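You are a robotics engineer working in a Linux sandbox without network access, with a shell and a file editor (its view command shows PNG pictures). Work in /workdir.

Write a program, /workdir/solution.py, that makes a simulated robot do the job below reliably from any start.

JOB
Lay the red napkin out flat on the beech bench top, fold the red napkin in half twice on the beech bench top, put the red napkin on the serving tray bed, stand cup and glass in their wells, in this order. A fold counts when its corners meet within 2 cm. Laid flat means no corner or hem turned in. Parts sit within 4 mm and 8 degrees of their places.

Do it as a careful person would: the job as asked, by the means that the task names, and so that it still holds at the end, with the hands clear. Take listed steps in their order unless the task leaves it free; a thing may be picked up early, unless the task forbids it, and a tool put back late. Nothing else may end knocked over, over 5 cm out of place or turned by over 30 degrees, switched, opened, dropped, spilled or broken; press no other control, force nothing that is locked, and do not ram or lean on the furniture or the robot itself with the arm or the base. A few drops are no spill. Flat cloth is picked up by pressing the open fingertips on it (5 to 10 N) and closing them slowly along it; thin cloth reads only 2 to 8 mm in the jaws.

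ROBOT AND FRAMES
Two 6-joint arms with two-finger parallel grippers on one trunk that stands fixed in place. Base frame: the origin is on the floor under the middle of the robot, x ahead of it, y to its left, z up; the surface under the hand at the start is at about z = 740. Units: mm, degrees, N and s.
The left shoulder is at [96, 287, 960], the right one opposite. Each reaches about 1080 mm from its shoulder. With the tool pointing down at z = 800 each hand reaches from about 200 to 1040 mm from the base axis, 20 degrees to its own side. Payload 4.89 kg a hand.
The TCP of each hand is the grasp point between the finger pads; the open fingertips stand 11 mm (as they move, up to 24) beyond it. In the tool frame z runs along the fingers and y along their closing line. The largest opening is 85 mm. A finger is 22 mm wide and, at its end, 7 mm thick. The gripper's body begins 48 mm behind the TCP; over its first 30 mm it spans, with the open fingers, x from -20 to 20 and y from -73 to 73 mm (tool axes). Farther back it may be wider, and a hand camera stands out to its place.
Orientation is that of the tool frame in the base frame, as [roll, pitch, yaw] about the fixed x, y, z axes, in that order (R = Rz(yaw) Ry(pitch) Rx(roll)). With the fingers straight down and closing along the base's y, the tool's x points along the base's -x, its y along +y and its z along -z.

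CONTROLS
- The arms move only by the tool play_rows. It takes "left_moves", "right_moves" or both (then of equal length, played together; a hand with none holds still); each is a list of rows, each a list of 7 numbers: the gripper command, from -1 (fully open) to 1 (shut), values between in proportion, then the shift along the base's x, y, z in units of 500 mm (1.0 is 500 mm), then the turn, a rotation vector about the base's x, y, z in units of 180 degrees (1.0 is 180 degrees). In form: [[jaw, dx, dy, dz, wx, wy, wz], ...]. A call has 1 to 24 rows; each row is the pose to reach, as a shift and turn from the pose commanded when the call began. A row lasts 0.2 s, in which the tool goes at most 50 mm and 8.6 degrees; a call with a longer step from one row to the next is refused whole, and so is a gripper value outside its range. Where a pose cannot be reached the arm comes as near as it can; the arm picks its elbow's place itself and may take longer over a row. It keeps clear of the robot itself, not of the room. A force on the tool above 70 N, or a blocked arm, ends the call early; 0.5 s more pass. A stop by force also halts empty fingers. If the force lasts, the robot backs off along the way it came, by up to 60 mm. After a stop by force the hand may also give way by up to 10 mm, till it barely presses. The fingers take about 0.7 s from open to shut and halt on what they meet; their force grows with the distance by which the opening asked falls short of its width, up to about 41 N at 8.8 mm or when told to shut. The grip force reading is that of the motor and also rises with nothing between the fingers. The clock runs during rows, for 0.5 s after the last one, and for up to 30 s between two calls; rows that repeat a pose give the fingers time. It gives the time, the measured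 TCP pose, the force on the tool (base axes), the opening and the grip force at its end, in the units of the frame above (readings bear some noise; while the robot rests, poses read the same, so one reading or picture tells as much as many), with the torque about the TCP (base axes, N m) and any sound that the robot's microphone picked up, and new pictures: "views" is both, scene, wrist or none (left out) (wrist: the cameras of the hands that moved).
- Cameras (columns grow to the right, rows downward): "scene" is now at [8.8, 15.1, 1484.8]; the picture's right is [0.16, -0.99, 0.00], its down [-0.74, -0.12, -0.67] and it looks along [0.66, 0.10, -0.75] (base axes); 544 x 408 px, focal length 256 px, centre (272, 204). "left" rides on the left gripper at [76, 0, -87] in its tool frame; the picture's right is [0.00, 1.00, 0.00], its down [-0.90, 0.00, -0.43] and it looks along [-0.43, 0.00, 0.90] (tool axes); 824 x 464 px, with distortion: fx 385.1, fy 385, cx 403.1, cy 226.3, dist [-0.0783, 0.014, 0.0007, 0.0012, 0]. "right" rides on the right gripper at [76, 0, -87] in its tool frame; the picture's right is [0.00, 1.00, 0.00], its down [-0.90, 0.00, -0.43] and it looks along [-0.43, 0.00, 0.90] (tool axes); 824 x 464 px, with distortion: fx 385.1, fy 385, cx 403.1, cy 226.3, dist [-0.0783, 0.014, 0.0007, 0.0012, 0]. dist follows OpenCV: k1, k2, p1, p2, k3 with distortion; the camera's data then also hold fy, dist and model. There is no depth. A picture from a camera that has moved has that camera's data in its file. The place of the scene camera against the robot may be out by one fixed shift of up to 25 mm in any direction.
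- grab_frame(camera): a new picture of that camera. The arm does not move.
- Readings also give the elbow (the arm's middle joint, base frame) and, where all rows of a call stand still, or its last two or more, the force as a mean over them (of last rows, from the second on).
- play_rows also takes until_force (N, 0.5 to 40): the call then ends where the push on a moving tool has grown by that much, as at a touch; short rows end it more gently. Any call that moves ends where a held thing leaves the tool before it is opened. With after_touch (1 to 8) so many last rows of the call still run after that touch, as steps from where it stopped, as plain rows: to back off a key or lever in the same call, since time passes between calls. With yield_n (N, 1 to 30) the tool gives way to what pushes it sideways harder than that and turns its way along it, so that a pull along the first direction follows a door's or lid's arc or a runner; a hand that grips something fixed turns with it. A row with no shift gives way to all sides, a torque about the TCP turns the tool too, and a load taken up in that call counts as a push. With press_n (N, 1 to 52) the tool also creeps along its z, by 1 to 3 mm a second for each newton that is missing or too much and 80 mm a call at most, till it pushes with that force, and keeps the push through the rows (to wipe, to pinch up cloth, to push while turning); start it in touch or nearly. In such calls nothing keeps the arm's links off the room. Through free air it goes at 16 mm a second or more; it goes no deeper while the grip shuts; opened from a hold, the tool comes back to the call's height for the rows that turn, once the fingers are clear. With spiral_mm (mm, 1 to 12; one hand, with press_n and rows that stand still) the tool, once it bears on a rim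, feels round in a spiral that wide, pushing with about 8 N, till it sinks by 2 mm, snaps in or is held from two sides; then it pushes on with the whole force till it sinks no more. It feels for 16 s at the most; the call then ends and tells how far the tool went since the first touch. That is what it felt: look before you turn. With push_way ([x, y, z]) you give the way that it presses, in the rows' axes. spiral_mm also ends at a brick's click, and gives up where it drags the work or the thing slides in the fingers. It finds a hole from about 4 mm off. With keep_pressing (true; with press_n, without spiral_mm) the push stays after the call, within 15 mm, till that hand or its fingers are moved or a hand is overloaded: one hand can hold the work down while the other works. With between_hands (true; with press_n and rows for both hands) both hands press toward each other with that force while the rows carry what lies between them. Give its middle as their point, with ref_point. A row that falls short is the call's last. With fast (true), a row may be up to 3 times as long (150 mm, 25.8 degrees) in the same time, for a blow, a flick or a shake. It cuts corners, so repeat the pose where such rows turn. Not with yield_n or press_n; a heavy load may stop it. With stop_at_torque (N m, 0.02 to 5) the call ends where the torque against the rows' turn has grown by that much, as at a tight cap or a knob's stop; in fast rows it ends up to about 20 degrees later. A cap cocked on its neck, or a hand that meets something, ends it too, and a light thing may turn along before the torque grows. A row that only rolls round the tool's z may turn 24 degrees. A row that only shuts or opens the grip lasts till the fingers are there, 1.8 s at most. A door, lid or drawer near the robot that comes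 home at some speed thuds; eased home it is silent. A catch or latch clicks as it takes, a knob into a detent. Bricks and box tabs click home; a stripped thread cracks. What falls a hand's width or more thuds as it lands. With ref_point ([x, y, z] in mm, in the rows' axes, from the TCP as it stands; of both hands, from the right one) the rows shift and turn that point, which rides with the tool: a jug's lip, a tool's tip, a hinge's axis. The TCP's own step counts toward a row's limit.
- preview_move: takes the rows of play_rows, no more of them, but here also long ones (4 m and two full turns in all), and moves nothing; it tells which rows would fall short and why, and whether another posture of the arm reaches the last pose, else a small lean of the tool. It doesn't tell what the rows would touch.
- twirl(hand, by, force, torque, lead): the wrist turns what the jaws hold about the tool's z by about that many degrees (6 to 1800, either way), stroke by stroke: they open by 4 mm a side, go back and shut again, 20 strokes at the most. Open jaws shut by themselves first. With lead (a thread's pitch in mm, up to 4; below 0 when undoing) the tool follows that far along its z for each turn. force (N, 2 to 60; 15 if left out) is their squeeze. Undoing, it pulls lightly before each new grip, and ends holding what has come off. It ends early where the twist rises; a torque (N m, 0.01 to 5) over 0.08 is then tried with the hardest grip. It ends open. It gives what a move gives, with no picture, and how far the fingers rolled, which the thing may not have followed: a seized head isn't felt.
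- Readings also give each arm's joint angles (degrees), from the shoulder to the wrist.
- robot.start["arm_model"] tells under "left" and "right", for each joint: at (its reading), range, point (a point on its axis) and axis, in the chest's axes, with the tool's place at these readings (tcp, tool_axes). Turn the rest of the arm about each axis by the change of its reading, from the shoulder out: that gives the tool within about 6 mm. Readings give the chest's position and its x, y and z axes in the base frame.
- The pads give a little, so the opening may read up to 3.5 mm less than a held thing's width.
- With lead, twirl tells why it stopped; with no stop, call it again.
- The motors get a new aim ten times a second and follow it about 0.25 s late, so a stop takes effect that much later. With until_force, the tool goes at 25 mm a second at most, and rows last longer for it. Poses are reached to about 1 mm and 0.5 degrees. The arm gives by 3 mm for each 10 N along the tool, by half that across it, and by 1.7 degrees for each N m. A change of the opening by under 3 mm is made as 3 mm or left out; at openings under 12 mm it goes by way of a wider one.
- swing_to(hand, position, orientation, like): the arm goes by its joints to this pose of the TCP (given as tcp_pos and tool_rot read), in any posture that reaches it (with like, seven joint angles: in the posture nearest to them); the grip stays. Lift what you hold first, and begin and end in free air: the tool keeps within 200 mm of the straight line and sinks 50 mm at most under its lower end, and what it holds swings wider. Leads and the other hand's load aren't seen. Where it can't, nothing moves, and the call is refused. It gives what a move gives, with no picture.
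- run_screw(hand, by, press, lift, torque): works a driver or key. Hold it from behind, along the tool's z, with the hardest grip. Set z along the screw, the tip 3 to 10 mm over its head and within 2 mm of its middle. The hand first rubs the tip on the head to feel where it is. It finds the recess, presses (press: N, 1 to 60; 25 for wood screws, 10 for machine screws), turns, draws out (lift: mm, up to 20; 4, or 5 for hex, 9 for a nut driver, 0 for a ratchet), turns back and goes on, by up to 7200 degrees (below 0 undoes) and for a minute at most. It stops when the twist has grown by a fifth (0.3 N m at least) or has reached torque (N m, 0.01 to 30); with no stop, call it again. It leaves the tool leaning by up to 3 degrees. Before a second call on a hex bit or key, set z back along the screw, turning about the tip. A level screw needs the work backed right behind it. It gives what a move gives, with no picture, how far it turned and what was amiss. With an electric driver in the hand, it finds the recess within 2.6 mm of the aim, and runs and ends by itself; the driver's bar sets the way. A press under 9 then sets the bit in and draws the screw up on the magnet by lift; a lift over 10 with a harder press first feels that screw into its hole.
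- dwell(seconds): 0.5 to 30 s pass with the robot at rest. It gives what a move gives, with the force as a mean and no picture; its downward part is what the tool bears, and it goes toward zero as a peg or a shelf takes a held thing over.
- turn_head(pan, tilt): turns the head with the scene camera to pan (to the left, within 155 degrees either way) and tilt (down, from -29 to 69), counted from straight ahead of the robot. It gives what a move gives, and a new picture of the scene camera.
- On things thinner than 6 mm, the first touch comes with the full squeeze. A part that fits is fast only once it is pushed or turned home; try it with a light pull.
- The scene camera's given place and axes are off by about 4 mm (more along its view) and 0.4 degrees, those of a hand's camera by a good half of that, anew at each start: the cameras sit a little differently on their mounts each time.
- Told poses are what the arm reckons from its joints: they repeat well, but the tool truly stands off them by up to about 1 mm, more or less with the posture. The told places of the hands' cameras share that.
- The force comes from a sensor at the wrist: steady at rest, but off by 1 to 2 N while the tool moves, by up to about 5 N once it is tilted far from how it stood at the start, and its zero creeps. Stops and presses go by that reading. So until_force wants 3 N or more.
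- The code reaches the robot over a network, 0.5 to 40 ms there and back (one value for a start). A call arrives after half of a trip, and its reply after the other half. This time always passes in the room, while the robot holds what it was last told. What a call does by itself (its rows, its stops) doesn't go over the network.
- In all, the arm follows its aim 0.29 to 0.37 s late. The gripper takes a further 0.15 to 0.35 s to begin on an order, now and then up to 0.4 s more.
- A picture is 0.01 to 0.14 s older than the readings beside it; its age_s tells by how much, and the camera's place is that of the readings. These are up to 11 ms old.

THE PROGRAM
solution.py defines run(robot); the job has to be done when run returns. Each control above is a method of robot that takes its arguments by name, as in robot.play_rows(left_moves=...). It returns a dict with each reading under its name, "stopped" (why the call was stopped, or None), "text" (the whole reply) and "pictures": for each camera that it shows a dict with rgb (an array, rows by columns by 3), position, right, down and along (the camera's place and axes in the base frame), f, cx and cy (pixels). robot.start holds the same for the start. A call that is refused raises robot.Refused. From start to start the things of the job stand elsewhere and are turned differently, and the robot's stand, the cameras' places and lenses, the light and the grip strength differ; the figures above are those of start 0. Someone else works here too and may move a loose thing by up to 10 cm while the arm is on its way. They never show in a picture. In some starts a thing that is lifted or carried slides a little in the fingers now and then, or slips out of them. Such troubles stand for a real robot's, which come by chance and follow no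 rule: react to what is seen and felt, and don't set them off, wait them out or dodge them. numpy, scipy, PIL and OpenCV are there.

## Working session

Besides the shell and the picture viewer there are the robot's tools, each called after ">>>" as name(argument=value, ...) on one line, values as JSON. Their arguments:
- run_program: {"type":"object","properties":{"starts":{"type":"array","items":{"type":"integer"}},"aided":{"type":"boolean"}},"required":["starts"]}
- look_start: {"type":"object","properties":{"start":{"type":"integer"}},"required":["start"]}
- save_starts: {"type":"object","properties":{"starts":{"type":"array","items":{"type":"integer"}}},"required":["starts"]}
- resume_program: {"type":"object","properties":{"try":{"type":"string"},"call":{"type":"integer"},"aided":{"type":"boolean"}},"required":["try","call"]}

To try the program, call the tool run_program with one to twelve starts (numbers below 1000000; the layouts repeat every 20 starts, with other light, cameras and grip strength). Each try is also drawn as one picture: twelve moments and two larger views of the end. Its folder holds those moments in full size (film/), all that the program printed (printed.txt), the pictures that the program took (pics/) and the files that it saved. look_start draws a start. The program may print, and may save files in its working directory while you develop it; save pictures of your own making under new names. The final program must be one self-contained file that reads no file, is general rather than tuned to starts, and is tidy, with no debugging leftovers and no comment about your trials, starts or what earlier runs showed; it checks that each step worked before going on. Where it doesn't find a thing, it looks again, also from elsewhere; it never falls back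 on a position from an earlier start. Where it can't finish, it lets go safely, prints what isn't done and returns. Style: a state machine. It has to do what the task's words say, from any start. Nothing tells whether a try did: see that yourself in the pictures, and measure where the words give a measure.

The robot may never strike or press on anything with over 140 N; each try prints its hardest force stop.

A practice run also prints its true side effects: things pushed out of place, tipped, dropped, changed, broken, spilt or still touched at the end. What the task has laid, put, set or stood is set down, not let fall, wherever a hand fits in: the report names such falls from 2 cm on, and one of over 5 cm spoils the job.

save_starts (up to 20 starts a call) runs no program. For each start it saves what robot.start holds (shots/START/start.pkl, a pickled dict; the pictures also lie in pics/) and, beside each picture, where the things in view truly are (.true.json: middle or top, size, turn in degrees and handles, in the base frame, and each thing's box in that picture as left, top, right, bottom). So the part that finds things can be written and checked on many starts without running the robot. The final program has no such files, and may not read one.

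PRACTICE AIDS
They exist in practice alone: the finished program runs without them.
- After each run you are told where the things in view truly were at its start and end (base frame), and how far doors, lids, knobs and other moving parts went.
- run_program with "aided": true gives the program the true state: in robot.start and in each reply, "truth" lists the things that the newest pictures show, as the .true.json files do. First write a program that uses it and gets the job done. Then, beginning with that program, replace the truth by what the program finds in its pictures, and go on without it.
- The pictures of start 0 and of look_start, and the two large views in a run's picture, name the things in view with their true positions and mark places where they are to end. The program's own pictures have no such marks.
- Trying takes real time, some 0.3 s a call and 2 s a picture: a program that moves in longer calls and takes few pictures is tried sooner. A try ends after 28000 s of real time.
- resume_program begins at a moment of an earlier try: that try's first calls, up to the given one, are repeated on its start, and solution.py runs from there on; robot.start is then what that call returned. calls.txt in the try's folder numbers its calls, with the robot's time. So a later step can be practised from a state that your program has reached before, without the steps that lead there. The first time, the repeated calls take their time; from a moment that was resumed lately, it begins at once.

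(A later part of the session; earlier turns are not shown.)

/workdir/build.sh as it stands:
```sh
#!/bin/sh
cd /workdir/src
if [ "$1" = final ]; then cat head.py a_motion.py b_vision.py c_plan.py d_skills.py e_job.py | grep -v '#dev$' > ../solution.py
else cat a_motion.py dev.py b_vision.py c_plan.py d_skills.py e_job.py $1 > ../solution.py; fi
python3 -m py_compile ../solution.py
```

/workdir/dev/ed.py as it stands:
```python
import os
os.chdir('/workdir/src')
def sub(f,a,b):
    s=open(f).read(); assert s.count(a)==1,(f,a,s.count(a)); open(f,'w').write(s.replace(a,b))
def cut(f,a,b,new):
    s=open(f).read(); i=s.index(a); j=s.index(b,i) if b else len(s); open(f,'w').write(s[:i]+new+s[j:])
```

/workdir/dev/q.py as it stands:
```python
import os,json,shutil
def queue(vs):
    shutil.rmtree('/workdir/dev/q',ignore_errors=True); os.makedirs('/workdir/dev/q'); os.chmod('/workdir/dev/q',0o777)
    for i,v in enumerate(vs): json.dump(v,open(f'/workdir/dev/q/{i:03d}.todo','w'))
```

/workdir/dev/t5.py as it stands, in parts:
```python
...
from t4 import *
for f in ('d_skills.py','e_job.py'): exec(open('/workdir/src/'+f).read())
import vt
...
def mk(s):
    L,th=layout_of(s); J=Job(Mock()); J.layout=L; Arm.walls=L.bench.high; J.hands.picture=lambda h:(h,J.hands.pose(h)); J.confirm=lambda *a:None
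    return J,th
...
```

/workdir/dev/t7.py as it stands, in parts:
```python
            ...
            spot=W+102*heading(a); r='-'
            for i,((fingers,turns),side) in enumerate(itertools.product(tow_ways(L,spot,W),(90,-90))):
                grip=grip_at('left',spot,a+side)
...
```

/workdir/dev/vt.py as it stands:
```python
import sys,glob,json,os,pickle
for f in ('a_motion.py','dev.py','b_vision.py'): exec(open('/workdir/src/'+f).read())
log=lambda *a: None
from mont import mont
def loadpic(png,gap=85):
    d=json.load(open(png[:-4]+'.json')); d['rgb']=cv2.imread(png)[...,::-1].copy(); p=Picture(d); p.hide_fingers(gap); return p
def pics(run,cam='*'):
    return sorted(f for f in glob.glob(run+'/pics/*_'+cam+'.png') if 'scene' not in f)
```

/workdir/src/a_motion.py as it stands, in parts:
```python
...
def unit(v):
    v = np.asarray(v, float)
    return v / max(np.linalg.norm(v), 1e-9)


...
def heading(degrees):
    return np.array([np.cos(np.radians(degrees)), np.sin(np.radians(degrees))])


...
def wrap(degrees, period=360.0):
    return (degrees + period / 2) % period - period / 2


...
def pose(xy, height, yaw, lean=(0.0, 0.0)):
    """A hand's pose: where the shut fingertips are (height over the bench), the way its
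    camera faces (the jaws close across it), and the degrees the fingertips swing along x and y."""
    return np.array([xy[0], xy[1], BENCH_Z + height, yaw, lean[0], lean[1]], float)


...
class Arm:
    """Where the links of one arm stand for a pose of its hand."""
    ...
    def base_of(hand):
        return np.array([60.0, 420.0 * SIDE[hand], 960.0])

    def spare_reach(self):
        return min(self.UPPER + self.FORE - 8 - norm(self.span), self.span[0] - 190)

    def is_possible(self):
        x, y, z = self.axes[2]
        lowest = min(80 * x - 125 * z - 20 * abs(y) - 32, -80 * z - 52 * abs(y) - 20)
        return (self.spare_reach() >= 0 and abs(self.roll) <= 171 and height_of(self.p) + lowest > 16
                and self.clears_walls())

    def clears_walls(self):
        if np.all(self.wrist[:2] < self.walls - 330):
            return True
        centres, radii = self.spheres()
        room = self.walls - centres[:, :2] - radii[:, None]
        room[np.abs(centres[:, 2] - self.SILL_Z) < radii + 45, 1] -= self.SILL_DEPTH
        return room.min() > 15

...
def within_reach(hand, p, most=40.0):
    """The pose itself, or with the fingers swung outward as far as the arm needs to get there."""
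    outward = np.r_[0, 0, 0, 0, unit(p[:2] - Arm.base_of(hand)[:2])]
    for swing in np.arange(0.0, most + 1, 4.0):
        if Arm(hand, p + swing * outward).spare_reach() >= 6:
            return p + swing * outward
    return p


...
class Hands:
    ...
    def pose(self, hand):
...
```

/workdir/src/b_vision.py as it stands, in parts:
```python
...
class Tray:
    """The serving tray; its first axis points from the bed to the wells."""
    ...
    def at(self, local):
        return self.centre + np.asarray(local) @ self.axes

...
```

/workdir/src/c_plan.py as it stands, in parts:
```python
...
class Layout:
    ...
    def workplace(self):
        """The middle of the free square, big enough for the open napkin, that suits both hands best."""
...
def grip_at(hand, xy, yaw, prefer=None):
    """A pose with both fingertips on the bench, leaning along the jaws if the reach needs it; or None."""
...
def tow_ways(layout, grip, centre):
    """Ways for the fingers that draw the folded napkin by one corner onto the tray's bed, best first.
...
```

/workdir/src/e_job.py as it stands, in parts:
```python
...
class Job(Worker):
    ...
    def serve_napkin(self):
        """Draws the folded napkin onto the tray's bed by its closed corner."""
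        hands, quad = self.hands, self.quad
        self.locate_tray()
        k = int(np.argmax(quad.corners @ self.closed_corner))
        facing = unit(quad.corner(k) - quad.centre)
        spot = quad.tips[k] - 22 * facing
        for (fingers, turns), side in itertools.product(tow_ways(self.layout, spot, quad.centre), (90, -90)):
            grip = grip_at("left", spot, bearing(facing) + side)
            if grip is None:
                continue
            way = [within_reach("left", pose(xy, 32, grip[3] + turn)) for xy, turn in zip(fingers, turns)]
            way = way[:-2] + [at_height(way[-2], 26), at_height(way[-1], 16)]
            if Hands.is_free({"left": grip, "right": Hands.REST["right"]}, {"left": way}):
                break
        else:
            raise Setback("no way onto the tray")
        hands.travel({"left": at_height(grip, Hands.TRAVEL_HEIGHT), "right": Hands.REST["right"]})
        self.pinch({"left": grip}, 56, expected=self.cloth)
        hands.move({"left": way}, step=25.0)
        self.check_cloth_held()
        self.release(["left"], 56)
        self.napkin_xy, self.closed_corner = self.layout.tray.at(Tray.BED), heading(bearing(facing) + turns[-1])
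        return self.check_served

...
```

```bash
cd /workdir/dev; cat > t8.py <<'E'
from t5 import *
for s in range(20):
    J,th=mk(s); L=J.layout
    print(s,'bench',L.bench.low,L.bench.high,'W',L.workplace().round(),'tray',L.tray.centre.round(),round(wrap(L.tray.yaw)),'bed',L.tray.at(Tray.BED).round(),'to wall',round(L.bench.high[1]-L.tray.at(Tray.BED)[1]))
for s,c,g in ((2,[855,485],[825,635]),(9,[845,415],[845,565])):
    J,th=mk(s); L=J.layout; J.cup.xy=np.array(c,float); J.glass.xy=np.array(g,float); L.vessels=(J.cup,J.glass); W=L.workplace()
    for a in (135,45):
        spot=W+102*heading(a); ws=tow_ways(L,spot,W); print(s,a,len(ws))
        for f,t in ws[:3]:
          for side in (90,-90):
            grip=grip_at('left',spot,a+side)
            if grip is None: print('  nogrip'); continue
            way=[within_reach('left',pose(xy,32,grip[3]+tt)) for xy,tt in zip(f,t)]
            bad=[(i,Arm('left',p).clears_walls(),round(Arm('left',p).spare_reach()),round(Arm('left',p).roll)) for i,p in enumerate(way) if not Arm('left',p).is_possible()]
            print('  ',f[-1].round(),round(t[-1]),round(grip[3]),bad[:1],bad[-1:])
E
python3 t8.py
```

```text
0 bench [ 485. -295.] [1275.  895.] W [685. -25.] tray [763. 410.] -54 bed [738. 444.] to wall 451
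1 bench [ 285. -395.] [1075.  795.] W [ 595. -125.] tray [535. 301.] 117 bed [554. 264.] to wall 531
2 bench [ 435. -295.] [1225.  895.] W [635.  -5.] tray [621. 603.] -79 bed [613. 644.] to wall 251
3 bench [ 385. -345.] [1175.  845.] W [ 595. -105.] tray [659. 323.] 126 bed [684. 289.] to wall 556
4 bench [ 435. -295.] [1225.  895.] W [635.  -5.] tray [673. 481.] -107 bed [685. 521.] to wall 374
5 bench [ 385. -345.] [1175.  845.] W [585. -25.] tray [689. 369.] -96 bed [693. 411.] to wall 434
6 bench [ 385. -445.] [1175.  745.] W [595.  -5.] tray [701. 354.] 171 bed [742. 347.] to wall 398
7 bench [ 335. -295.] [1125.  895.] W [595.  -5.] tray [549. 585.] -69 bed [534. 624.] to wall 271
8 bench [ 285. -495.] [1075.  695.] W [ 595. -265.] tray [596. 158.] 146 bed [631. 135.] to wall 560
9 bench [ 335. -395.] [1125.  795.] W [595.  -5.] tray [590. 518.] -158 bed [629. 534.] to wall 261
10 bench [ 485. -445.] [1275.  745.] W [ 685. -175.] tray [792. 230.] 79 bed [784. 189.] to wall 556
11 bench [ 285. -445.] [1075.  745.] W [ 595. -135.] tray [556. 239.] 168 bed [597. 230.] to wall 515
12 bench [ 385. -495.] [1175.  695.] W [ 595. -145.] tray [741. 279.] -137 bed [772. 308.] to wall 387
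13 bench [ 335. -395.] [1125.  795.] W [595. -55.] tray [619. 373.] -126 bed [644. 407.] to wall 388
14 bench [ 335. -495.] [1125.  695.] W [ 595. -145.] tray [601. 266.] 153 bed [638. 247.] to wall 448
15 bench [ 335. -395.] [1125.  795.] W [605. -85.] tray [619. 321.] -27 bed [582. 340.] to wall 455
16 bench [ 435. -345.] [1225.  845.] W [635. -35.] tray [693. 386.] -144 bed [727. 411.] to wall 434
17 bench [ 435. -345.] [1225.  845.] W [ 635. -105.] tray [768. 319.] -69 bed [753. 358.] to wall 487
18 bench [ 335. -445.] [1125.  745.] W [ 595. -155.] tray [567. 234.] -18 bed [527. 247.] to wall 498
19 bench [ 435. -345.] [1225.  845.] W [635.  -5.] tray [775. 490.] 90 bed [775. 448.] to wall 397
2 135 4
   [670. 729.] -79 -135 [(18, True, 131, -174)] [(41, np.False_, 233, -252)]
   [670. 729.] -79 45 [(40, np.False_, 251, -72)] [(41, np.False_, 233, -72)]
   [670. 729.] -79 -135 [(15, True, 169, -172)] [(41, np.False_, 233, -252)]
   [670. 729.] -79 45 [(40, np.False_, 251, -72)] [(41, np.False_, 233, -72)]
   [670. 729.] -79 -135 [(19, True, 148, -173)] [(41, np.False_, 233, -252)]
   [670. 729.] -79 45 [(40, np.False_, 251, -72)] [(41, np.False_, 233, -72)]
2 45 6
   [670. 729.] 11 135 [(6, True, 232, 173)] [(41, np.False_, 233, 108)]
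   [670. 729.] 11 -45 [(40, np.False_, 251, -72)] [(41, np.False_, 233, -72)]
   [670. 729.] 11 135 [(3, True, 224, 171)] [(41, np.False_, 233, 108)]
   [670. 729.] 11 -45 [(40, np.False_, 251, -72)] [(41, np.False_, 233, -72)]
   [670. 729.] 11 135 [(5, True, 225, 172)] [(41, np.False_, 233, 108)]
   [670. 729.] 11 -45 [(40, np.False_, 251, -72)] [(41, np.False_, 233, -72)]
9 135 18
   [669. 628.] -68 -135 [(17, True, 171, -174)] [(41, np.False_, 274, -234)]
   [669. 628.] -68 45 [(39, np.False_, 301, -51)] [(41, np.False_, 274, -54)]
   [669. 628.] -68 -135 [(14, True, 189, -172)] [(41, np.False_, 274, -234)]
   [669. 628.] -68 45 [(38, np.False_, 303, -50)] [(41, np.False_, 274, -54)]
   [669. 628.] -68 -135 [(13, True, 133, -173)] [(41, np.False_, 274, -234)]
   [669. 628.] -68 45 [(38, np.False_, 306, -52)] [(41, np.False_, 274, -54)]
9 45 11
   [669. 628.] 22 135 [(5, True, 263, 172)] [(41, np.False_, 274, 126)]
   [669. 628.] 22 -45 [(38, np.False_, 298, -47)] [(41, np.False_, 274, -54)]
   [669. 628.] 22 135 [(9, True, 269, 174)] [(41, np.False_, 274, 126)]
   [669. 628.] 22 -45 [(39, np.False_, 302, -51)] [(41, np.False_, 274, -54)]
   [669. 628.] 22 135 [(5, True, 263, 173)] [(41, np.False_, 274, 126)]
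   [669. 628.] 22 -45 [(39, np.False_, 302, -51)] [(41, np.False_, 274, -54)]
```

```bash
cd /workdir/dev; python3 - <<'E'
from ed import *
sub('a_motion.py','''    """The pose itself, or with the fingers swung outward as far as the arm needs to get there."""
    outward = np.r_[0, 0, 0, 0, unit(p[:2] - Arm.base_of(hand)[:2])]
    for swing in np.arange(0.0, most + 1, 4.0):
        if Arm(hand, p + swing * outward).spare_reach() >= 6:
            return p + swing * outward
    return p
''','''    """The pose itself, or with the fingers swung as far as the arm needs to get there and keep off the wall."""
    swings = np.arange(0.0, most + 1, 4.0)[:, None]
    outward = p + swings * np.r_[0, 0, 0, 0, unit(p[:2] - Arm.base_of(hand)[:2])]
    p = next((q for q in outward if Arm(hand, q).spare_reach() >= 6), p)
    return next((q for q in p + swings * [0, 0, 0, 0, 0, 1] if Arm(hand, q).clears_walls()), p)
''')
sub('e_job.py','quad.centre), (90, -90)):','quad.centre), (0, 180)):')
E
sed -i 's/tow_ways(L,spot,W),(90,-90)/tow_ways(L,spot,W),(0,180)/' t7.py; timeout 550 python3 t7.py | sed 's/ [lr]:[a-z]*\[[^]]*\]>\[[^]]*\]//g'
```

```text
0 527/-54 508/36 - 992/216 | 360 455
1 446/-63 520/27 660/-153 901/207 | 156 155
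2 725/-79 786/11 893/-169 - | 155 373
3 493/-54 432/36 - 878/216 | 126 138
4 689/-107 732/-17 - - | 188 375
5 550/-96 597/84 794/-186 787/174 | 421 441
6 501/-99 479/-9 719/-189 678/171 | 197 237
7 697/-69 763/21 914/-159 - | 200 449
8 501/-34 445/56 861/-214 662/146 | 119 147
9 597/-68 603/22 807/-158 - | 426 390
10 502/-101 491/79 710/-191 665/169 | 131 510
11 524/-102 439/78 776/-192 676/168 | 279 249
12 678/-47 509/43 900/223 676/133 | 313 273
13 547/-36 500/54 - 693/144 | 400 423
14 523/-27 449/63 840/-207 661/153 | 201 149
15 497/-27 479/63 800/-207 690/153 | 182 465
16 529/-54 481/36 - 916/216 | 353 344
17 545/-69 511/21 - 892/201 | 418 376
18 477/-18 478/72 741/-198 693/162 | 156 502
19 560/-90 545/0 813/-180 903/180 | 166 448
```

```bash
cd /workdir; ./build.sh && cd dev && python3 -c "
from q import queue
queue([{'limit':560,'setbacks':4}]*6+[{'limit':560,'setbacks':4,'pick':'hem','taut1':328}]*6)"
```

```text
(no output)
```

>>> run_program(starts=[1,2,3,5,6,8,9,11,13,14,16,18], aided=true)

```text
start 1: the program ran to its end; ended at 574 s after 255 calls; force stops 0; side effects: none; picture: runs/053_start1/film.png
truly, at the start (base frame, mm): red napkin middle [682.0, -238.0, 748.0], its own corners [[634.0, -107.0, 741.0], [734.0, -292.0, 759.0], [696.0, -193.0, 753.0], [810.0, -241.0, 749.0]], 36% lying open; beech bench top top [680.0, 200.0, 740.0], turned 90.0 degrees; serving tray bed top [554.0, 264.0, 746.0], turned 27.0 degrees; serving tray middle [535.0, 301.0, 747.0], turned 27.0 degrees; orange demitasse cup middle [423.0, -233.0, 767.0], turned 20.0 degrees; small water glass middle [412.0, -319.0, 778.0], turned -101.0 degrees; shipping label middle [625.0, -525.0, 815.0], turned -90.0 degrees
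truly, at the end (base frame, mm): red napkin middle [639.0, -97.0, 743.0], its own corners [[763.0, -279.0, 770.0], [462.0, -239.0, 740.0], [487.0, 88.0, 743.0], [757.0, 35.0, 776.0]], 88% lying open; beech bench top top [680.0, 200.0, 740.0], turned 90.0 degrees; serving tray bed top [554.0, 264.0, 746.0], turned 27.0 degrees; serving tray middle [534.0, 302.0, 747.0], turned 27.0 degrees; orange demitasse cup middle [434.0, 526.0, 767.0], turned 77.0 degrees; small water glass middle [616.0, 566.0, 778.0], turned -46.0 degrees; almond cookie box middle [385.0, -470.0, 759.0], turned -3.0 degrees; shipping label middle [625.0, -525.0, 815.0], turned -90.0 degrees; ground coffee pack middle [385.0, -565.0, 760.0], turned 2.0 degrees; sugar cube box middle [508.0, -520.0, 755.0], turned -87.0 degrees; label feeder middle [655.0, -525.0, 777.0], turned -90.0 degrees; brown carton left wall middle [450.0, -715.0, 748.0], turned to 2.0 degrees (shut 90.0, open 0.0); brown carton left bottom flap middle [368.0, -715.0, 748.0], turned to 0.0 degrees (shut 90.0, open 0.0); brown carton left top flap middle [532.0, -715.0, 748.0], turned to 0.0 degrees (shut 90.0, open 0.0); brown carton middle [450.0, -745.0, 742.0], turned -90.0 degrees; brown carton front bottom flap middle [364.0, -745.0, 742.0], turned to 0.0 degrees (shut 90.0, open 0.0)
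truly, parts that move: brown carton left bottom flap turns from 90 (shut) to 0 (open) degrees: 0 at the start, 0 to 0 on the way, 0 at the end; brown carton left wall turns from 90 (shut) to 0 (open) degrees: 2 at the start, 2 to 2 on the way, 2 at the end; brown carton left top flap turns from 90 (shut) to 0 (open) degrees: 0 at the start, 0 to 0 on the way, 0 at the end; brown carton front bottom flap turns from 90 (shut) to 0 (open) degrees: 0 at the start, 0 to 0 on the way, 0 at the end; brown carton front top flap turns from 90 (shut) to 0 (open) degrees: 0 at the start, 0 to 0 on the way, 0 at the end
hang_from_corners: the left hand has no cloth
Not done: fold the napkin twice; put the napkin on the tray; stand the cup in its well; stand the glass in its well

start 2: the program ran to its end; ended at 476 s after 237 calls; force stops 0; side effects: none; picture: runs/053_start2/film.png
truly, at the start (base frame, mm): red napkin middle [814.0, -119.0, 747.0], its own corners [[817.0, 12.0, 741.0], [846.0, -202.0, 758.0], [851.0, -59.0, 759.0], [936.0, -163.0, 749.0]], 36% lying open; beech bench top top [830.0, 300.0, 740.0], turned 90.0 degrees; serving tray bed top [612.0, 644.0, 746.0], turned -169.0 degrees; serving tray middle [621.0, 603.0, 747.0], turned -169.0 degrees; orange demitasse cup middle [564.0, -126.0, 767.0], turned -101.0 degrees; small water glass middle [570.0, -237.0, 778.0], turned -16.0 degrees; almond cookie box middle [535.0, -370.0, 759.0], turned -3.0 degrees
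truly, at the end (base frame, mm): red napkin middle [608.0, 653.0, 753.0], its own corners [[519.0, 551.0, 751.0], [535.0, 572.0, 747.0], [547.0, 561.0, 747.0], [537.0, 552.0, 747.0]], 26% lying open; beech bench top top [830.0, 300.0, 740.0], turned 90.0 degrees; serving tray bed top [612.0, 644.0, 746.0], turned -169.0 degrees; serving tray middle [621.0, 603.0, 747.0], turned -169.0 degrees; orange demitasse cup middle [698.0, 510.0, 773.0], turned -78.0 degrees; small water glass middle [587.0, 477.0, 784.0], turned 4.0 degrees; ground coffee pack middle [535.0, -465.0, 760.0], turned 2.0 degrees; almond cookie box middle [535.0, -370.0, 759.0], turned -3.0 degrees; brown carton left bottom flap middle [518.0, -615.0, 748.0], turned to 0.0 degrees (shut 90.0, open 0.0); brown carton front bottom flap middle [514.0, -645.0, 742.0], turned to 0.0 degrees (shut 90.0, open 0.0); brown carton left wall middle [600.0, -615.0, 748.0], turned to 2.0 degrees (shut 90.0, open 0.0); sugar cube box middle [658.0, -420.0, 755.0], turned -87.0 degrees; brown carton middle [600.0, -645.0, 742.0], turned -90.0 degrees; shipping label middle [775.0, -425.0, 815.0], turned -90.0 degrees; brown carton left top flap middle [682.0, -615.0, 748.0], turned to 0.0 degrees (shut 90.0, open 0.0)
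truly, parts that move: brown carton left wall turns from 90 (shut) to 0 (open) degrees: 2 at the start, 2 to 2 on the way, 2 at the end; brown carton left bottom flap turns from 90 (shut) to 0 (open) degrees: 0 at the start, 0 to 0 on the way, 0 at the end; brown carton left top flap turns from 90 (shut) to 0 (open) degrees: 0 at the start, 0 to 0 on the way, 0 at the end; brown carton front bottom flap turns from 90 (shut) to 0 (open) degrees: 0 at the start, 0 to 0 on the way, 0 at the end; brown carton front top flap turns from 90 (shut) to 0 (open) degrees: 0 at the start, 0 to 0 on the way, 0 at the end
hang_from_slant: the left hand has no cloth
Done.

start 3: the program ran to its end; ended at 463 s after 236 calls; force stops 0; side effects: none; picture: runs/053_start3/film.png
truly, at the start (base frame, mm): red napkin middle [781.0, -219.0, 747.0], its own corners [[744.0, -96.0, 741.0], [825.0, -270.0, 756.0], [796.0, -175.0, 753.0], [909.0, -223.0, 749.0]], 36% lying open; beech bench top top [780.0, 250.0, 740.0], turned 90.0 degrees; serving tray bed top [683.0, 289.0, 746.0], turned 36.0 degrees; serving tray middle [659.0, 323.0, 747.0], turned 36.0 degrees; orange demitasse cup middle [471.0, -141.0, 767.0], turned -118.0 degrees; small water glass middle [535.0, -236.0, 778.0], turned -12.0 degrees; almond cookie box middle [485.0, -420.0, 759.0], turned -3.0 degrees; sugar cube box middle [608.0, -470.0, 755.0], turned -87.0 degrees; shipping label middle [725.0, -475.0, 815.0], turned -90.0 degrees; ground coffee pack middle [485.0, -515.0, 760.0], turned 2.0 degrees
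truly, at the end (base frame, mm): red napkin middle [690.0, 287.0, 752.0], its own corners [[649.0, 157.0, 757.0], [659.0, 165.0, 747.0], [710.0, 179.0, 747.0], [679.0, 181.0, 747.0]], 27% lying open; beech bench top top [780.0, 250.0, 740.0], turned 90.0 degrees; serving tray bed top [683.0, 289.0, 746.0], turned 36.0 degrees; serving tray middle [659.0, 323.0, 747.0], turned 36.0 degrees; orange demitasse cup middle [540.0, 393.0, 773.0], turned -73.0 degrees; small water glass middle [636.0, 452.0, 784.0], turned 38.0 degrees; ground coffee pack middle [485.0, -515.0, 760.0], turned 2.0 degrees; almond cookie box middle [485.0, -420.0, 759.0], turned -3.0 degrees; sugar cube box middle [608.0, -470.0, 755.0], turned -87.0 degrees; brown carton left bottom flap middle [468.0, -665.0, 748.0], turned to 0.0 degrees (shut 90.0, open 0.0); shipping label middle [725.0, -475.0, 815.0], turned -90.0 degrees; brown carton left wall middle [550.0, -665.0, 748.0], turned to 2.0 degrees (shut 90.0, open 0.0); brown carton front bottom flap middle [464.0, -695.0, 742.0], turned to 0.0 degrees (shut 90.0, open 0.0); brown carton middle [550.0, -695.0, 742.0], turned -90.0 degrees; brown carton left top flap middle [632.0, -665.0, 748.0], turned to 0.0 degrees (shut 90.0, open 0.0); label feeder middle [755.0, -475.0, 777.0], turned -90.0 degrees
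truly, parts that move: brown carton left wall turns from 90 (shut) to 0 (open) degrees: 2 at the start, 2 to 2 on the way, 2 at the end; brown carton left bottom flap turns from 90 (shut) to 0 (open) degrees: 0 at the start, 0 to 0 on the way, 0 at the end; brown carton left top flap turns from 90 (shut) to 0 (open) degrees: 0 at the start, 0 to 0 on the way, 0 at the end; brown carton front bottom flap turns from 90 (shut) to 0 (open) degrees: 0 at the start, 0 to 0 on the way, 0 at the end
Done.

start 5: the program ran to its end; ended at 510 s after 245 calls; force stops 0; side effects: none; picture: runs/053_start5/film.png
truly, at the start (base frame, mm): red napkin middle [772.0, -211.0, 748.0], its own corners [[718.0, -84.0, 741.0], [820.0, -265.0, 754.0], [783.0, -164.0, 754.0], [899.0, -204.0, 749.0]], 36% lying open; beech bench top top [780.0, 250.0, 740.0], turned 90.0 degrees; serving tray bed top [693.0, 411.0, 746.0], turned 174.0 degrees; serving tray middle [689.0, 369.0, 747.0], turned 174.0 degrees; orange demitasse cup middle [476.0, -78.0, 767.0], turned -5.0 degrees; small water glass middle [536.0, -266.0, 778.0], turned 125.0 degrees; almond cookie box middle [485.0, -420.0, 759.0], turned -3.0 degrees; sugar cube box middle [608.0, -470.0, 755.0], turned -87.0 degrees; shipping label middle [725.0, -475.0, 815.0], turned -90.0 degrees; ground coffee pack middle [485.0, -515.0, 760.0], turned 2.0 degrees
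truly, at the end (base frame, mm): red napkin middle [731.0, 479.0, 756.0], its own corners [[811.0, 374.0, 752.0], [780.0, 380.0, 754.0], [754.0, 367.0, 747.0], [771.0, 386.0, 755.0]], 26% lying open; beech bench top top [780.0, 250.0, 740.0], turned 90.0 degrees; serving tray bed top [730.0, 480.0, 746.0], turned 164.0 degrees; serving tray middle [719.0, 440.0, 747.0], turned 164.0 degrees; orange demitasse cup middle [735.0, 306.0, 773.0], turned 35.0 degrees; small water glass middle [632.0, 343.0, 784.0], turned 170.0 degrees; ground coffee pack middle [485.0, -515.0, 760.0], turned 2.0 degrees; almond cookie box middle [485.0, -420.0, 759.0], turned -3.0 degrees; sugar cube box middle [608.0, -470.0, 755.0], turned -87.0 degrees; brown carton left bottom flap middle [468.0, -665.0, 748.0], turned to 0.0 degrees (shut 90.0, open 0.0); shipping label middle [725.0, -475.0, 815.0], turned -90.0 degrees; brown carton left wall middle [550.0, -665.0, 748.0], turned to 2.0 degrees (shut 90.0, open 0.0); brown carton front bottom flap middle [464.0, -695.0, 742.0], turned to 0.0 degrees (shut 90.0, open 0.0); brown carton middle [550.0, -695.0, 742.0], turned -90.0 degrees; brown carton left top flap middle [632.0, -665.0, 748.0], turned to 0.0 degrees (shut 90.0, open 0.0); label feeder middle [755.0, -475.0, 777.0], turned -90.0 degrees
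truly, parts that move: brown carton left wall turns from 90 (shut) to 0 (open) degrees: 2 at the start, 2 to 2 on the way, 2 at the end; brown carton left top flap turns from 90 (shut) to 0 (open) degrees: 0 at the start, 0 to 0 on the way, 0 at the end; brown carton front top flap turns from 90 (shut) to 0 (open) degrees: 0 at the start, 0 to 0 on the way, 0 at the end; brown carton left bottom flap turns from 90 (shut) to 0 (open) degrees: 0 at the start, 0 to 0 on the way, 0 at the end; brown carton front bottom flap turns from 90 (shut) to 0 (open) degrees: 0 at the start, 0 to 0 on the way, 0 at the end
hang_from_slant: the left hand has no cloth
Done.

start 6: the program ran to its end; ended at 579 s after 273 calls; force stops 0; side effects: none; picture: runs/053_start6/film.png
truly, at the start (base frame, mm): red napkin middle [762.0, -305.0, 748.0], its own corners [[691.0, -174.0, 741.0], [813.0, -366.0, 756.0], [773.0, -257.0, 753.0], [891.0, -296.0, 749.0]], 37% lying open; beech bench top top [780.0, 150.0, 740.0], turned 90.0 degrees; serving tray bed top [743.0, 348.0, 746.0], turned 81.0 degrees; serving tray middle [701.0, 354.0, 747.0], turned 81.0 degrees; orange demitasse cup middle [489.0, -224.0, 767.0], turned -25.0 degrees; small water glass middle [579.0, -336.0, 778.0], turned -83.0 degrees; almond cookie box middle [485.0, -520.0, 759.0], turned -3.0 degrees; sugar cube box middle [608.0, -570.0, 755.0], turned -87.0 degrees
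truly, at the end (base frame, mm): red napkin middle [645.0, 7.0, 747.0], its own corners [[515.0, -166.0, 747.0], [523.0, 40.0, 759.0], [806.0, 130.0, 741.0], [766.0, -153.0, 747.0]], 62% lying open; beech bench top top [780.0, 150.0, 740.0], turned 90.0 degrees; serving tray bed top [743.0, 348.0, 746.0], turned 81.0 degrees; serving tray middle [701.0, 354.0, 747.0], turned 81.0 degrees; orange demitasse cup middle [464.0, 482.0, 767.0], turned 14.0 degrees; small water glass middle [771.0, 544.0, 778.0], turned -47.0 degrees; almond cookie box middle [485.0, -520.0, 759.0], turned -3.0 degrees; ground coffee pack middle [485.0, -615.0, 760.0], turned 2.0 degrees; sugar cube box middle [608.0, -570.0, 755.0], turned -87.0 degrees; shipping label middle [725.0, -575.0, 815.0], turned -90.0 degrees; brown carton left bottom flap middle [468.0, -765.0, 748.0], turned to 0.0 degrees (shut 90.0, open 0.0)
truly, parts that move: brown carton left wall turns from 90 (shut) to 0 (open) degrees: 2 at the start, 2 to 2 on the way, 2 at the end; brown carton left top flap turns from 90 (shut) to 0 (open) degrees: 0 at the start, 0 to 0 on the way, 0 at the end; brown carton left bottom flap turns from 90 (shut) to 0 (open) degrees: 0 at the start, 0 to 0 on the way, 0 at the end; brown carton front top flap turns from 90 (shut) to 0 (open) degrees: 0 at the start, 0 to 0 on the way, 0 at the end; brown carton front bottom flap turns from 90 (shut) to 0 (open) degrees: 0 at the start, 0 to 0 on the way, 0 at the end
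clear_workplace: the cup has moved
clear_workplace: the cup is not where it was
clear_workplace: the way is out of reach or too near the other arm
hang_from_one: the right hand has no cloth
Not done: fold the napkin twice; put the napkin on the tray; stand the cup in its well; stand the glass in its well

start 8: the program ran to its end; ended at 572 s after 264 calls; force stops 0; side effects: none; picture: runs/053_start8/film.png
truly, at the start (base frame, mm): red napkin middle [713.0, -343.0, 748.0], its own corners [[655.0, -230.0, 741.0], [759.0, -379.0, 755.0], [719.0, -296.0, 759.0], [836.0, -321.0, 747.0]], 37% lying open; beech bench top top [680.0, 100.0, 740.0], turned 90.0 degrees; serving tray bed top [631.0, 135.0, 746.0], turned 56.0 degrees; serving tray middle [596.0, 158.0, 747.0], turned 56.0 degrees; orange demitasse cup middle [439.0, -247.0, 767.0], turned -109.0 degrees; small water glass middle [407.0, -362.0, 778.0], turned -47.0 degrees; shipping label middle [625.0, -625.0, 815.0], turned -90.0 degrees; label feeder middle [655.0, -625.0, 777.0], turned -90.0 degrees; sugar cube box middle [508.0, -620.0, 755.0], turned -87.0 degrees
truly, at the end (base frame, mm): red napkin middle [698.0, -227.0, 745.0], its own corners [[524.0, -319.0, 741.0], [762.0, -438.0, 743.0], [607.0, -139.0, 754.0], [674.0, -34.0, 766.0]], 56% lying open; beech bench top top [680.0, 100.0, 740.0], turned 90.0 degrees; serving tray bed top [632.0, 136.0, 746.0], turned 56.0 degrees; serving tray middle [597.0, 160.0, 747.0], turned 56.0 degrees; orange demitasse cup middle [372.0, 261.0, 767.0], turned -89.0 degrees; small water glass middle [463.0, 401.0, 778.0], turned 2.0 degrees; almond cookie box middle [385.0, -570.0, 759.0], turned -3.0 degrees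; shipping label middle [625.0, -625.0, 815.0], turned -90.0 degrees; sugar cube box middle [508.0, -620.0, 755.0], turned -87.0 degrees; ground coffee pack middle [385.0, -665.0, 760.0], turned 2.0 degrees; label feeder middle [655.0, -625.0, 777.0], turned -90.0 degrees
truly, parts that move: brown carton left wall turns from 90 (shut) to 0 (open) degrees: 2 at the start, 2 to 2 on the way, 2 at the end; brown carton left top flap turns from 90 (shut) to 0 (open) degrees: 0 at the start, 0 to 0 on the way, 0 at the end; brown carton front top flap turns from 90 (shut) to 0 (open) degrees: 0 at the start, 0 to 0 on the way, 0 at the end
relay: stopped: stopped in row 4 (left hand): the held thing left the tool; the commanded pose is now the measured one
relay: stopped: stopped in row 3 (right hand): the held thing left the tool; the commanded pose is now the measured one
Not done: fold the napkin twice; put the napkin on the tray; stand the cup in its well; stand the glass in its well

start 9: the program ran to its end; ended at 572 s after 252 calls; force stops 0; side effects: none; picture: runs/053_start9/film.png
truly, at the start (base frame, mm): red napkin middle [718.0, -240.0, 748.0], its own corners [[676.0, -117.0, 741.0], [771.0, -291.0, 758.0], [730.0, -193.0, 755.0], [845.0, -234.0, 749.0]], 36% lying open; beech bench top top [730.0, 200.0, 740.0], turned 90.0 degrees; serving tray bed top [629.0, 534.0, 746.0], turned 112.0 degrees; serving tray middle [590.0, 518.0, 747.0], turned 112.0 degrees; orange demitasse cup middle [486.0, -177.0, 767.0], turned 161.0 degrees; small water glass middle [481.0, -285.0, 778.0], turned 95.0 degrees; almond cookie box middle [435.0, -470.0, 759.0], turned -3.0 degrees; shipping label middle [675.0, -525.0, 815.0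], turned -90.0 degrees
truly, at the end (base frame, mm): red napkin middle [738.0, -21.0, 746.0], its own corners [[811.0, -219.0, 770.0], [663.0, -41.0, 741.0], [767.0, 215.0, 741.0], [610.0, -24.0, 741.0]], 47% lying open; beech bench top top [730.0, 200.0, 740.0], turned 90.0 degrees; serving tray bed top [629.0, 534.0, 746.0], turned 112.0 degrees; serving tray middle [590.0, 518.0, 747.0], turned 112.0 degrees; orange demitasse cup middle [853.0, 540.0, 767.0], turned -158.0 degrees; small water glass middle [843.0, 386.0, 778.0], turned 122.0 degrees; almond cookie box middle [435.0, -470.0, 759.0], turned -3.0 degrees; ground coffee pack middle [435.0, -565.0, 760.0], turned 2.0 degrees; sugar cube box middle [558.0, -520.0, 755.0], turned -87.0 degrees; shipping label middle [675.0, -525.0, 815.0], turned -90.0 degrees; brown carton left bottom flap middle [418.0, -715.0, 748.0], turned to 0.0 degrees (shut 90.0, open 0.0); label feeder middle [705.0, -525.0, 777.0], turned -90.0 degrees; brown carton left wall middle [500.0, -715.0, 748.0], turned to 2.0 degrees (shut 90.0, open 0.0); brown carton front bottom flap middle [414.0, -745.0, 742.0], turned to 0.0 degrees (shut 90.0, open 0.0); brown carton left top flap middle [582.0, -715.0, 748.0], turned to 0.0 degrees (shut 90.0, open 0.0); brown carton middle [500.0, -745.0, 742.0], turned -90.0 degrees
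truly, parts that move: brown carton left wall turns from 90 (shut) to 0 (open) degrees: 2 at the start, 2 to 2 on the way, 2 at the end; brown carton left top flap turns from 90 (shut) to 0 (open) degrees: 0 at the start, 0 to 0 on the way, 0 at the end; brown carton front top flap turns from 90 (shut) to 0 (open) degrees: 0 at the start, 0 to 0 on the way, 0 at the end; brown carton left bottom flap turns from 90 (shut) to 0 (open) degrees: 0 at the start, 0 to 0 on the way, 0 at the end; brown carton front bottom flap turns from 90 (shut) to 0 (open) degrees: 0 at the start, 0 to 0 on the way, 0 at the end
hang_from_one: the left hand has no cloth
hang_from_one: the left hand has no cloth
Not done: fold the napkin twice; put the napkin on the tray; stand the cup in its well; stand the glass in its well

start 11: the program ran to its end; ended at 559 s after 281 calls; force stops 0; side effects: none; picture: runs/053_start11/film.png
truly, at the start (base frame, mm): red napkin middle [688.0, -309.0, 747.0], its own corners [[644.0, -189.0, 741.0], [734.0, -354.0, 754.0], [702.0, -262.0, 754.0], [816.0, -305.0, 748.0]], 36% lying open; beech bench top top [680.0, 150.0, 740.0], turned 90.0 degrees; serving tray bed top [597.0, 231.0, 746.0], turned 78.0 degrees; serving tray middle [556.0, 239.0, 747.0], turned 78.0 degrees; orange demitasse cup middle [347.0, -203.0, 767.0], turned -171.0 degrees; small water glass middle [443.0, -357.0, 778.0], turned 168.0 degrees; shipping label middle [625.0, -575.0, 815.0], turned -90.0 degrees; label feeder middle [655.0, -575.0, 777.0], turned -90.0 degrees; sugar cube box middle [508.0, -570.0, 755.0], turned -87.0 degrees; almond cookie box middle [385.0, -520.0, 759.0], turned -3.0 degrees
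truly, at the end (base frame, mm): red napkin middle [614.0, 226.0, 752.0], its own corners [[525.0, 145.0, 753.0], [540.0, 143.0, 753.0], [519.0, 142.0, 754.0], [514.0, 171.0, 756.0]], 26% lying open; beech bench top top [680.0, 150.0, 740.0], turned 90.0 degrees; serving tray bed top [597.0, 231.0, 746.0], turned 78.0 degrees; serving tray middle [556.0, 239.0, 747.0], turned 78.0 degrees; orange demitasse cup middle [436.0, 214.0, 773.0], turned -130.0 degrees; small water glass middle [453.0, 321.0, 784.0], turned -136.0 degrees; almond cookie box middle [385.0, -520.0, 759.0], turned -3.0 degrees; shipping label middle [625.0, -575.0, 815.0], turned -90.0 degrees; sugar cube box middle [508.0, -570.0, 755.0], turned -87.0 degrees; ground coffee pack middle [385.0, -615.0, 760.0], turned 2.0 degrees; label feeder middle [655.0, -575.0, 777.0], turned -90.0 degrees; brown carton left wall middle [450.0, -765.0, 748.0], turned to 2.0 degrees (shut 90.0, open 0.0); brown carton left bottom flap middle [368.0, -765.0, 748.0], turned to 0.0 degrees (shut 90.0, open 0.0)
truly, parts that move: brown carton left wall turns from 90 (shut) to 0 (open) degrees: 2 at the start, 2 to 2 on the way, 2 at the end; brown carton left top flap turns from 90 (shut) to 0 (open) degrees: 0 at the start, 0 to 0 on the way, 0 at the end; brown carton left bottom flap turns from 90 (shut) to 0 (open) degrees: 0 at the start, 0 to 0 on the way, 0 at the end; brown carton front top flap turns from 90 (shut) to 0 (open) degrees: 0 at the start, 0 to 0 on the way, 0 at the end
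clear_workplace: the cup has moved
clear_workplace: the cup is not where it was
Done.

start 13: the program ran to its end; ended at 289 s after 138 calls; force stops 0; side effects: et napkin is still touched; picture: runs/053_start13/film.png
truly, at the start (base frame, mm): red napkin middle [713.0, -251.0, 748.0], its own corners [[695.0, -115.0, 741.0], [762.0, -319.0, 756.0], [733.0, -209.0, 753.0], [838.0, -274.0, 749.0]], 36% lying open; beech bench top top [730.0, 200.0, 740.0], turned 90.0 degrees; serving tray bed top [643.0, 407.0, 746.0], turned 144.0 degrees; serving tray middle [619.0, 373.0, 747.0], turned 144.0 degrees; orange demitasse cup middle [429.0, -138.0, 767.0], turned -122.0 degrees; small water glass middle [453.0, -289.0, 778.0], turned 69.0 degrees
truly, at the end (base frame, mm): red napkin middle [614.0, -10.0, 743.0], its own corners [[798.0, -193.0, 752.0], [778.0, 152.0, 789.0], [435.0, 163.0, 741.0], [451.0, -190.0, 741.0]], 97% lying open; beech bench top top [730.0, 200.0, 740.0], turned 90.0 degrees; serving tray middle [619.0, 373.0, 747.0], turned 144.0 degrees; orange demitasse cup middle [387.0, 567.0, 767.0], turned -57.0 degrees
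truly, parts that move: brown carton left bottom flap turns from 90 (shut) to 0 (open) degrees: 0 at the start, 0 to 0 on the way, 0 at the end; brown carton left wall turns from 90 (shut) to 0 (open) degrees: 2 at the start, 2 to 2 on the way, 2 at the end; brown carton left top flap turns from 90 (shut) to 0 (open) degrees: 0 at the start, 0 to 0 on the way, 0 at the end; brown carton front bottom flap turns from 90 (shut) to 0 (open) degrees: 0 at the start, 0 to 0 on the way, 0 at the end
clear_workplace: the way is out of reach or too near the other arm
inspect: the napkin's outline was not seen all round
recover: the way is out of reach or too near the other arm
recover: the way is out of reach or too near the other arm
recover: the way is out of reach or too near the other arm
finish: the way is out of reach or too near the other arm
Not done: fold the napkin twice; put the napkin on the tray; stand the cup in its well; stand the glass in its well

start 14: the program ran to its end; ended at 478 s after 240 calls; force stops 0; side effects: none; picture: runs/053_start14/film.png
truly, at the start (base frame, mm): red napkin middle [732.0, -331.0, 747.0], its own corners [[661.0, -221.0, 741.0], [795.0, -369.0, 758.0], [734.0, -283.0, 753.0], [856.0, -301.0, 749.0]], 36% lying open; beech bench top top [730.0, 100.0, 740.0], turned 90.0 degrees; serving tray bed top [639.0, 247.0, 746.0], turned 63.0 degrees; serving tray middle [601.0, 266.0, 747.0], turned 63.0 degrees; orange demitasse cup middle [405.0, -266.0, 767.0], turned 134.0 degrees; small water glass middle [532.0, -431.0, 778.0], turned 129.0 degrees; shipping label middle [675.0, -625.0, 815.0], turned -90.0 degrees; almond cookie box middle [435.0, -570.0, 759.0], turned -3.0 degrees; sugar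 cube box middle [558.0, -620.0, 755.0], turned -87.0 degrees; label feeder middle [705.0, -625.0, 777.0], turned -90.0 degrees; ground coffee pack middle [435.0, -665.0, 760.0], turned 2.0 degrees
truly, at the end (base frame, mm): red napkin middle [530.0, -151.0, 744.0], its own corners [[611.0, -254.0, 749.0], [613.0, -236.0, 741.0], [629.0, -220.0, 741.0], [608.0, -221.0, 741.0]], 28% lying open; beech bench top top [730.0, 100.0, 740.0], turned 90.0 degrees; serving tray bed top [639.0, 247.0, 746.0], turned 63.0 degrees; serving tray middle [601.0, 266.0, 747.0], turned 63.0 degrees; orange demitasse cup middle [433.0, 466.0, 767.0], turned -178.0 degrees; small water glass middle [554.0, 262.0, 784.0], turned 155.0 degrees; almond cookie box middle [435.0, -570.0, 759.0], turned -3.0 degrees; ground coffee pack middle [435.0, -665.0, 760.0], turned 2.0 degrees; sugar cube box middle [558.0, -620.0, 755.0], turned -87.0 degrees; shipping label middle [675.0, -625.0, 815.0], turned -90.0 degrees; label feeder middle [705.0, -625.0, 777.0], turned -90.0 degrees
truly, parts that move: brown carton left wall turns from 90 (shut) to 0 (open) degrees: 2 at the start, 2 to 2 on the way, 2 at the end; brown carton left top flap turns from 90 (shut) to 0 (open) degrees: 0 at the start, 0 to 0 on the way, 0 at the end; brown carton left bottom flap turns from 90 (shut) to 0 (open) degrees: 0 at the start, 0 to 0 on the way, 0 at the end; brown carton front top flap turns from 90 (shut) to 0 (open) degrees: 0 at the start, 0 to 0 on the way, 0 at the end
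clear_workplace: stopped: stopped in row 10 (left hand): the held thing left the tool; the commanded pose is now the measured one
clear_workplace: stopped: stopped in row 11 (left hand): the held thing left the tool; the commanded pose is now the measured one
pick_tip: the right hand has no cloth
serve_napkin: no way onto the tray
serve_napkin: no way onto the tray
Not done: put the napkin on the tray; stand the cup in its well; stand the glass in its well

start 16: the program ran to its end; ended at 483 s after 230 calls; force stops 0; side effects: none; picture: runs/053_start16/film.png
truly, at the start (base frame, mm): red napkin middle [840.0, -196.0, 748.0], its own corners [[816.0, -68.0, 741.0], [881.0, -241.0, 753.0], [856.0, -153.0, 754.0], [968.0, -208.0, 749.0]], 36% lying open; beech bench top top [830.0, 250.0, 740.0], turned 90.0 degrees; serving tray bed top [727.0, 410.0, 746.0], turned 126.0 degrees; serving tray middle [693.0, 386.0, 747.0], turned 126.0 degrees; orange demitasse cup middle [600.0, -145.0, 767.0], turned -139.0 degrees; small water glass middle [557.0, -263.0, 778.0], turned 22.0 degrees; shipping label middle [775.0, -475.0, 815.0], turned -90.0 degrees; almond cookie box middle [535.0, -420.0, 759.0], turned -3.0 degrees; sugar cube box middle [658.0, -470.0, 755.0], turned -87.0 degrees; label feeder middle [805.0, -475.0, 777.0], turned -90.0 degrees; ground coffee pack middle [535.0, -515.0, 760.0], turned 2.0 degrees
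truly, at the end (base frame, mm): red napkin middle [736.0, 415.0, 752.0], its own corners [[717.0, 291.0, 757.0], [741.0, 295.0, 747.0], [743.0, 296.0, 747.0], [730.0, 300.0, 748.0]], 25% lying open; beech bench top top [830.0, 250.0, 740.0], turned 90.0 degrees; serving tray bed top [727.0, 410.0, 746.0], turned 126.0 degrees; serving tray middle [693.0, 386.0, 747.0], turned 126.0 degrees; orange demitasse cup middle [635.0, 280.0, 773.0], turned -103.0 degrees; small water glass middle [564.0, 365.0, 784.0], turned 77.0 degrees; ground coffee pack middle [535.0, -515.0, 760.0], turned 2.0 degrees; almond cookie box middle [535.0, -420.0, 759.0], turned -3.0 degrees; brown carton left bottom flap middle [518.0, -665.0, 748.0], turned to 0.0 degrees (shut 90.0, open 0.0); sugar cube box middle [658.0, -470.0, 755.0], turned -87.0 degrees; brown carton front bottom flap middle [514.0, -695.0, 742.0], turned to 0.0 degrees (shut 90.0, open 0.0); brown carton left wall middle [600.0, -665.0, 748.0], turned to 2.0 degrees (shut 90.0, open 0.0); shipping label middle [775.0, -475.0, 815.0], turned -90.0 degrees; brown carton middle [600.0, -695.0, 742.0], turned -90.0 degrees
truly, parts that move: brown carton left wall turns from 90 (shut) to 0 (open) degrees: 2 at the start, 2 to 2 on the way, 2 at the end; brown carton left bottom flap turns from 90 (shut) to 0 (open) degrees: 0 at the start, 0 to 0 on the way, 0 at the end; brown carton left top flap turns from 90 (shut) to 0 (open) degrees: 0 at the start, 0 to 0 on the way, 0 at the end; brown carton front bottom flap turns from 90 (shut) to 0 (open) degrees: 0 at the start, 0 to 0 on the way, 0 at the end
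Done.

start 18: the program ran to its end; ended at 569 s after 260 calls; force stops 0; side effects: none; picture: runs/053_start18/film.png
truly, at the start (base frame, mm): red napkin middle [653.0, -298.0, 748.0], its own corners [[626.0, -162.0, 741.0], [692.0, -367.0, 758.0], [674.0, -254.0, 753.0], [781.0, -317.0, 749.0]], 37% lying open; beech bench top top [730.0, 150.0, 740.0], turned 90.0 degrees; serving tray bed top [527.0, 247.0, 746.0], turned -108.0 degrees; serving tray middle [567.0, 234.0, 747.0], turned -108.0 degrees; orange demitasse cup middle [396.0, -235.0, 767.0], turned 103.0 degrees; small water glass middle [504.0, -379.0, 778.0], turned 60.0 degrees; almond cookie box middle [435.0, -520.0, 759.0], turned -3.0 degrees; shipping label middle [675.0, -575.0, 815.0], turned -90.0 degrees; sugar cube box middle [558.0, -570.0, 755.0], turned -87.0 degrees; label feeder middle [705.0, -575.0, 777.0], turned -90.0 degrees; ground coffee pack middle [435.0, -615.0, 760.0], turned 2.0 degrees
truly, at the end (base frame, mm): red napkin middle [646.0, -133.0, 750.0], its own corners [[639.0, -191.0, 741.0], [762.0, -139.0, 741.0], [647.0, -111.0, 745.0], [448.0, -108.0, 748.0]], 43% lying open; beech bench top top [730.0, 150.0, 740.0], turned 90.0 degrees; serving tray bed top [527.0, 247.0, 746.0], turned -108.0 degrees; serving tray middle [567.0, 234.0, 747.0], turned -108.0 degrees; orange demitasse cup middle [851.0, 296.0, 767.0], turned 132.0 degrees; small water glass middle [755.0, 424.0, 778.0], turned 102.0 degrees; almond cookie box middle [435.0, -520.0, 759.0], turned -3.0 degrees; ground coffee pack middle [435.0, -615.0, 760.0], turned 2.0 degrees; sugar cube box middle [558.0, -570.0, 755.0], turned -87.0 degrees; shipping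 label middle [675.0, -575.0, 815.0], turned -90.0 degrees; label feeder middle [705.0, -575.0, 777.0], turned -90.0 degrees; brown carton left bottom flap middle [418.0, -765.0, 748.0], turned to 0.0 degrees (shut 90.0, open 0.0); brown carton left wall middle [500.0, -765.0, 748.0], turned to 2.0 degrees (shut 90.0, open 0.0)
truly, parts that move: brown carton left wall turns from 90 (shut) to 0 (open) degrees: 2 at the start, 2 to 2 on the way, 2 at the end; brown carton left bottom flap turns from 90 (shut) to 0 (open) degrees: 0 at the start, 0 to 0 on the way, 0 at the end; brown carton left top flap turns from 90 (shut) to 0 (open) degrees: 0 at the start, 0 to 0 on the way, 0 at the end; brown carton front bottom flap turns from 90 (shut) to 0 (open) degrees: 0 at the start, 0 to 0 on the way, 0 at the end; brown carton front top flap turns from 90 (shut) to 0 (open) degrees: 0 at the start, 0 to 0 on the way, 0 at the end
hang_from_slant: the left hand has no cloth
hang_from_one: the right hand has no cloth
pick_tip: the right hand has no cloth
hang_from_slant: stopped: stopped in row 5 (right hand): the held thing left the tool; the commanded pose is now the measured one
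Not done: fold the napkin twice; put the napkin on the tray; stand the cup in its well; stand the glass in its well
```

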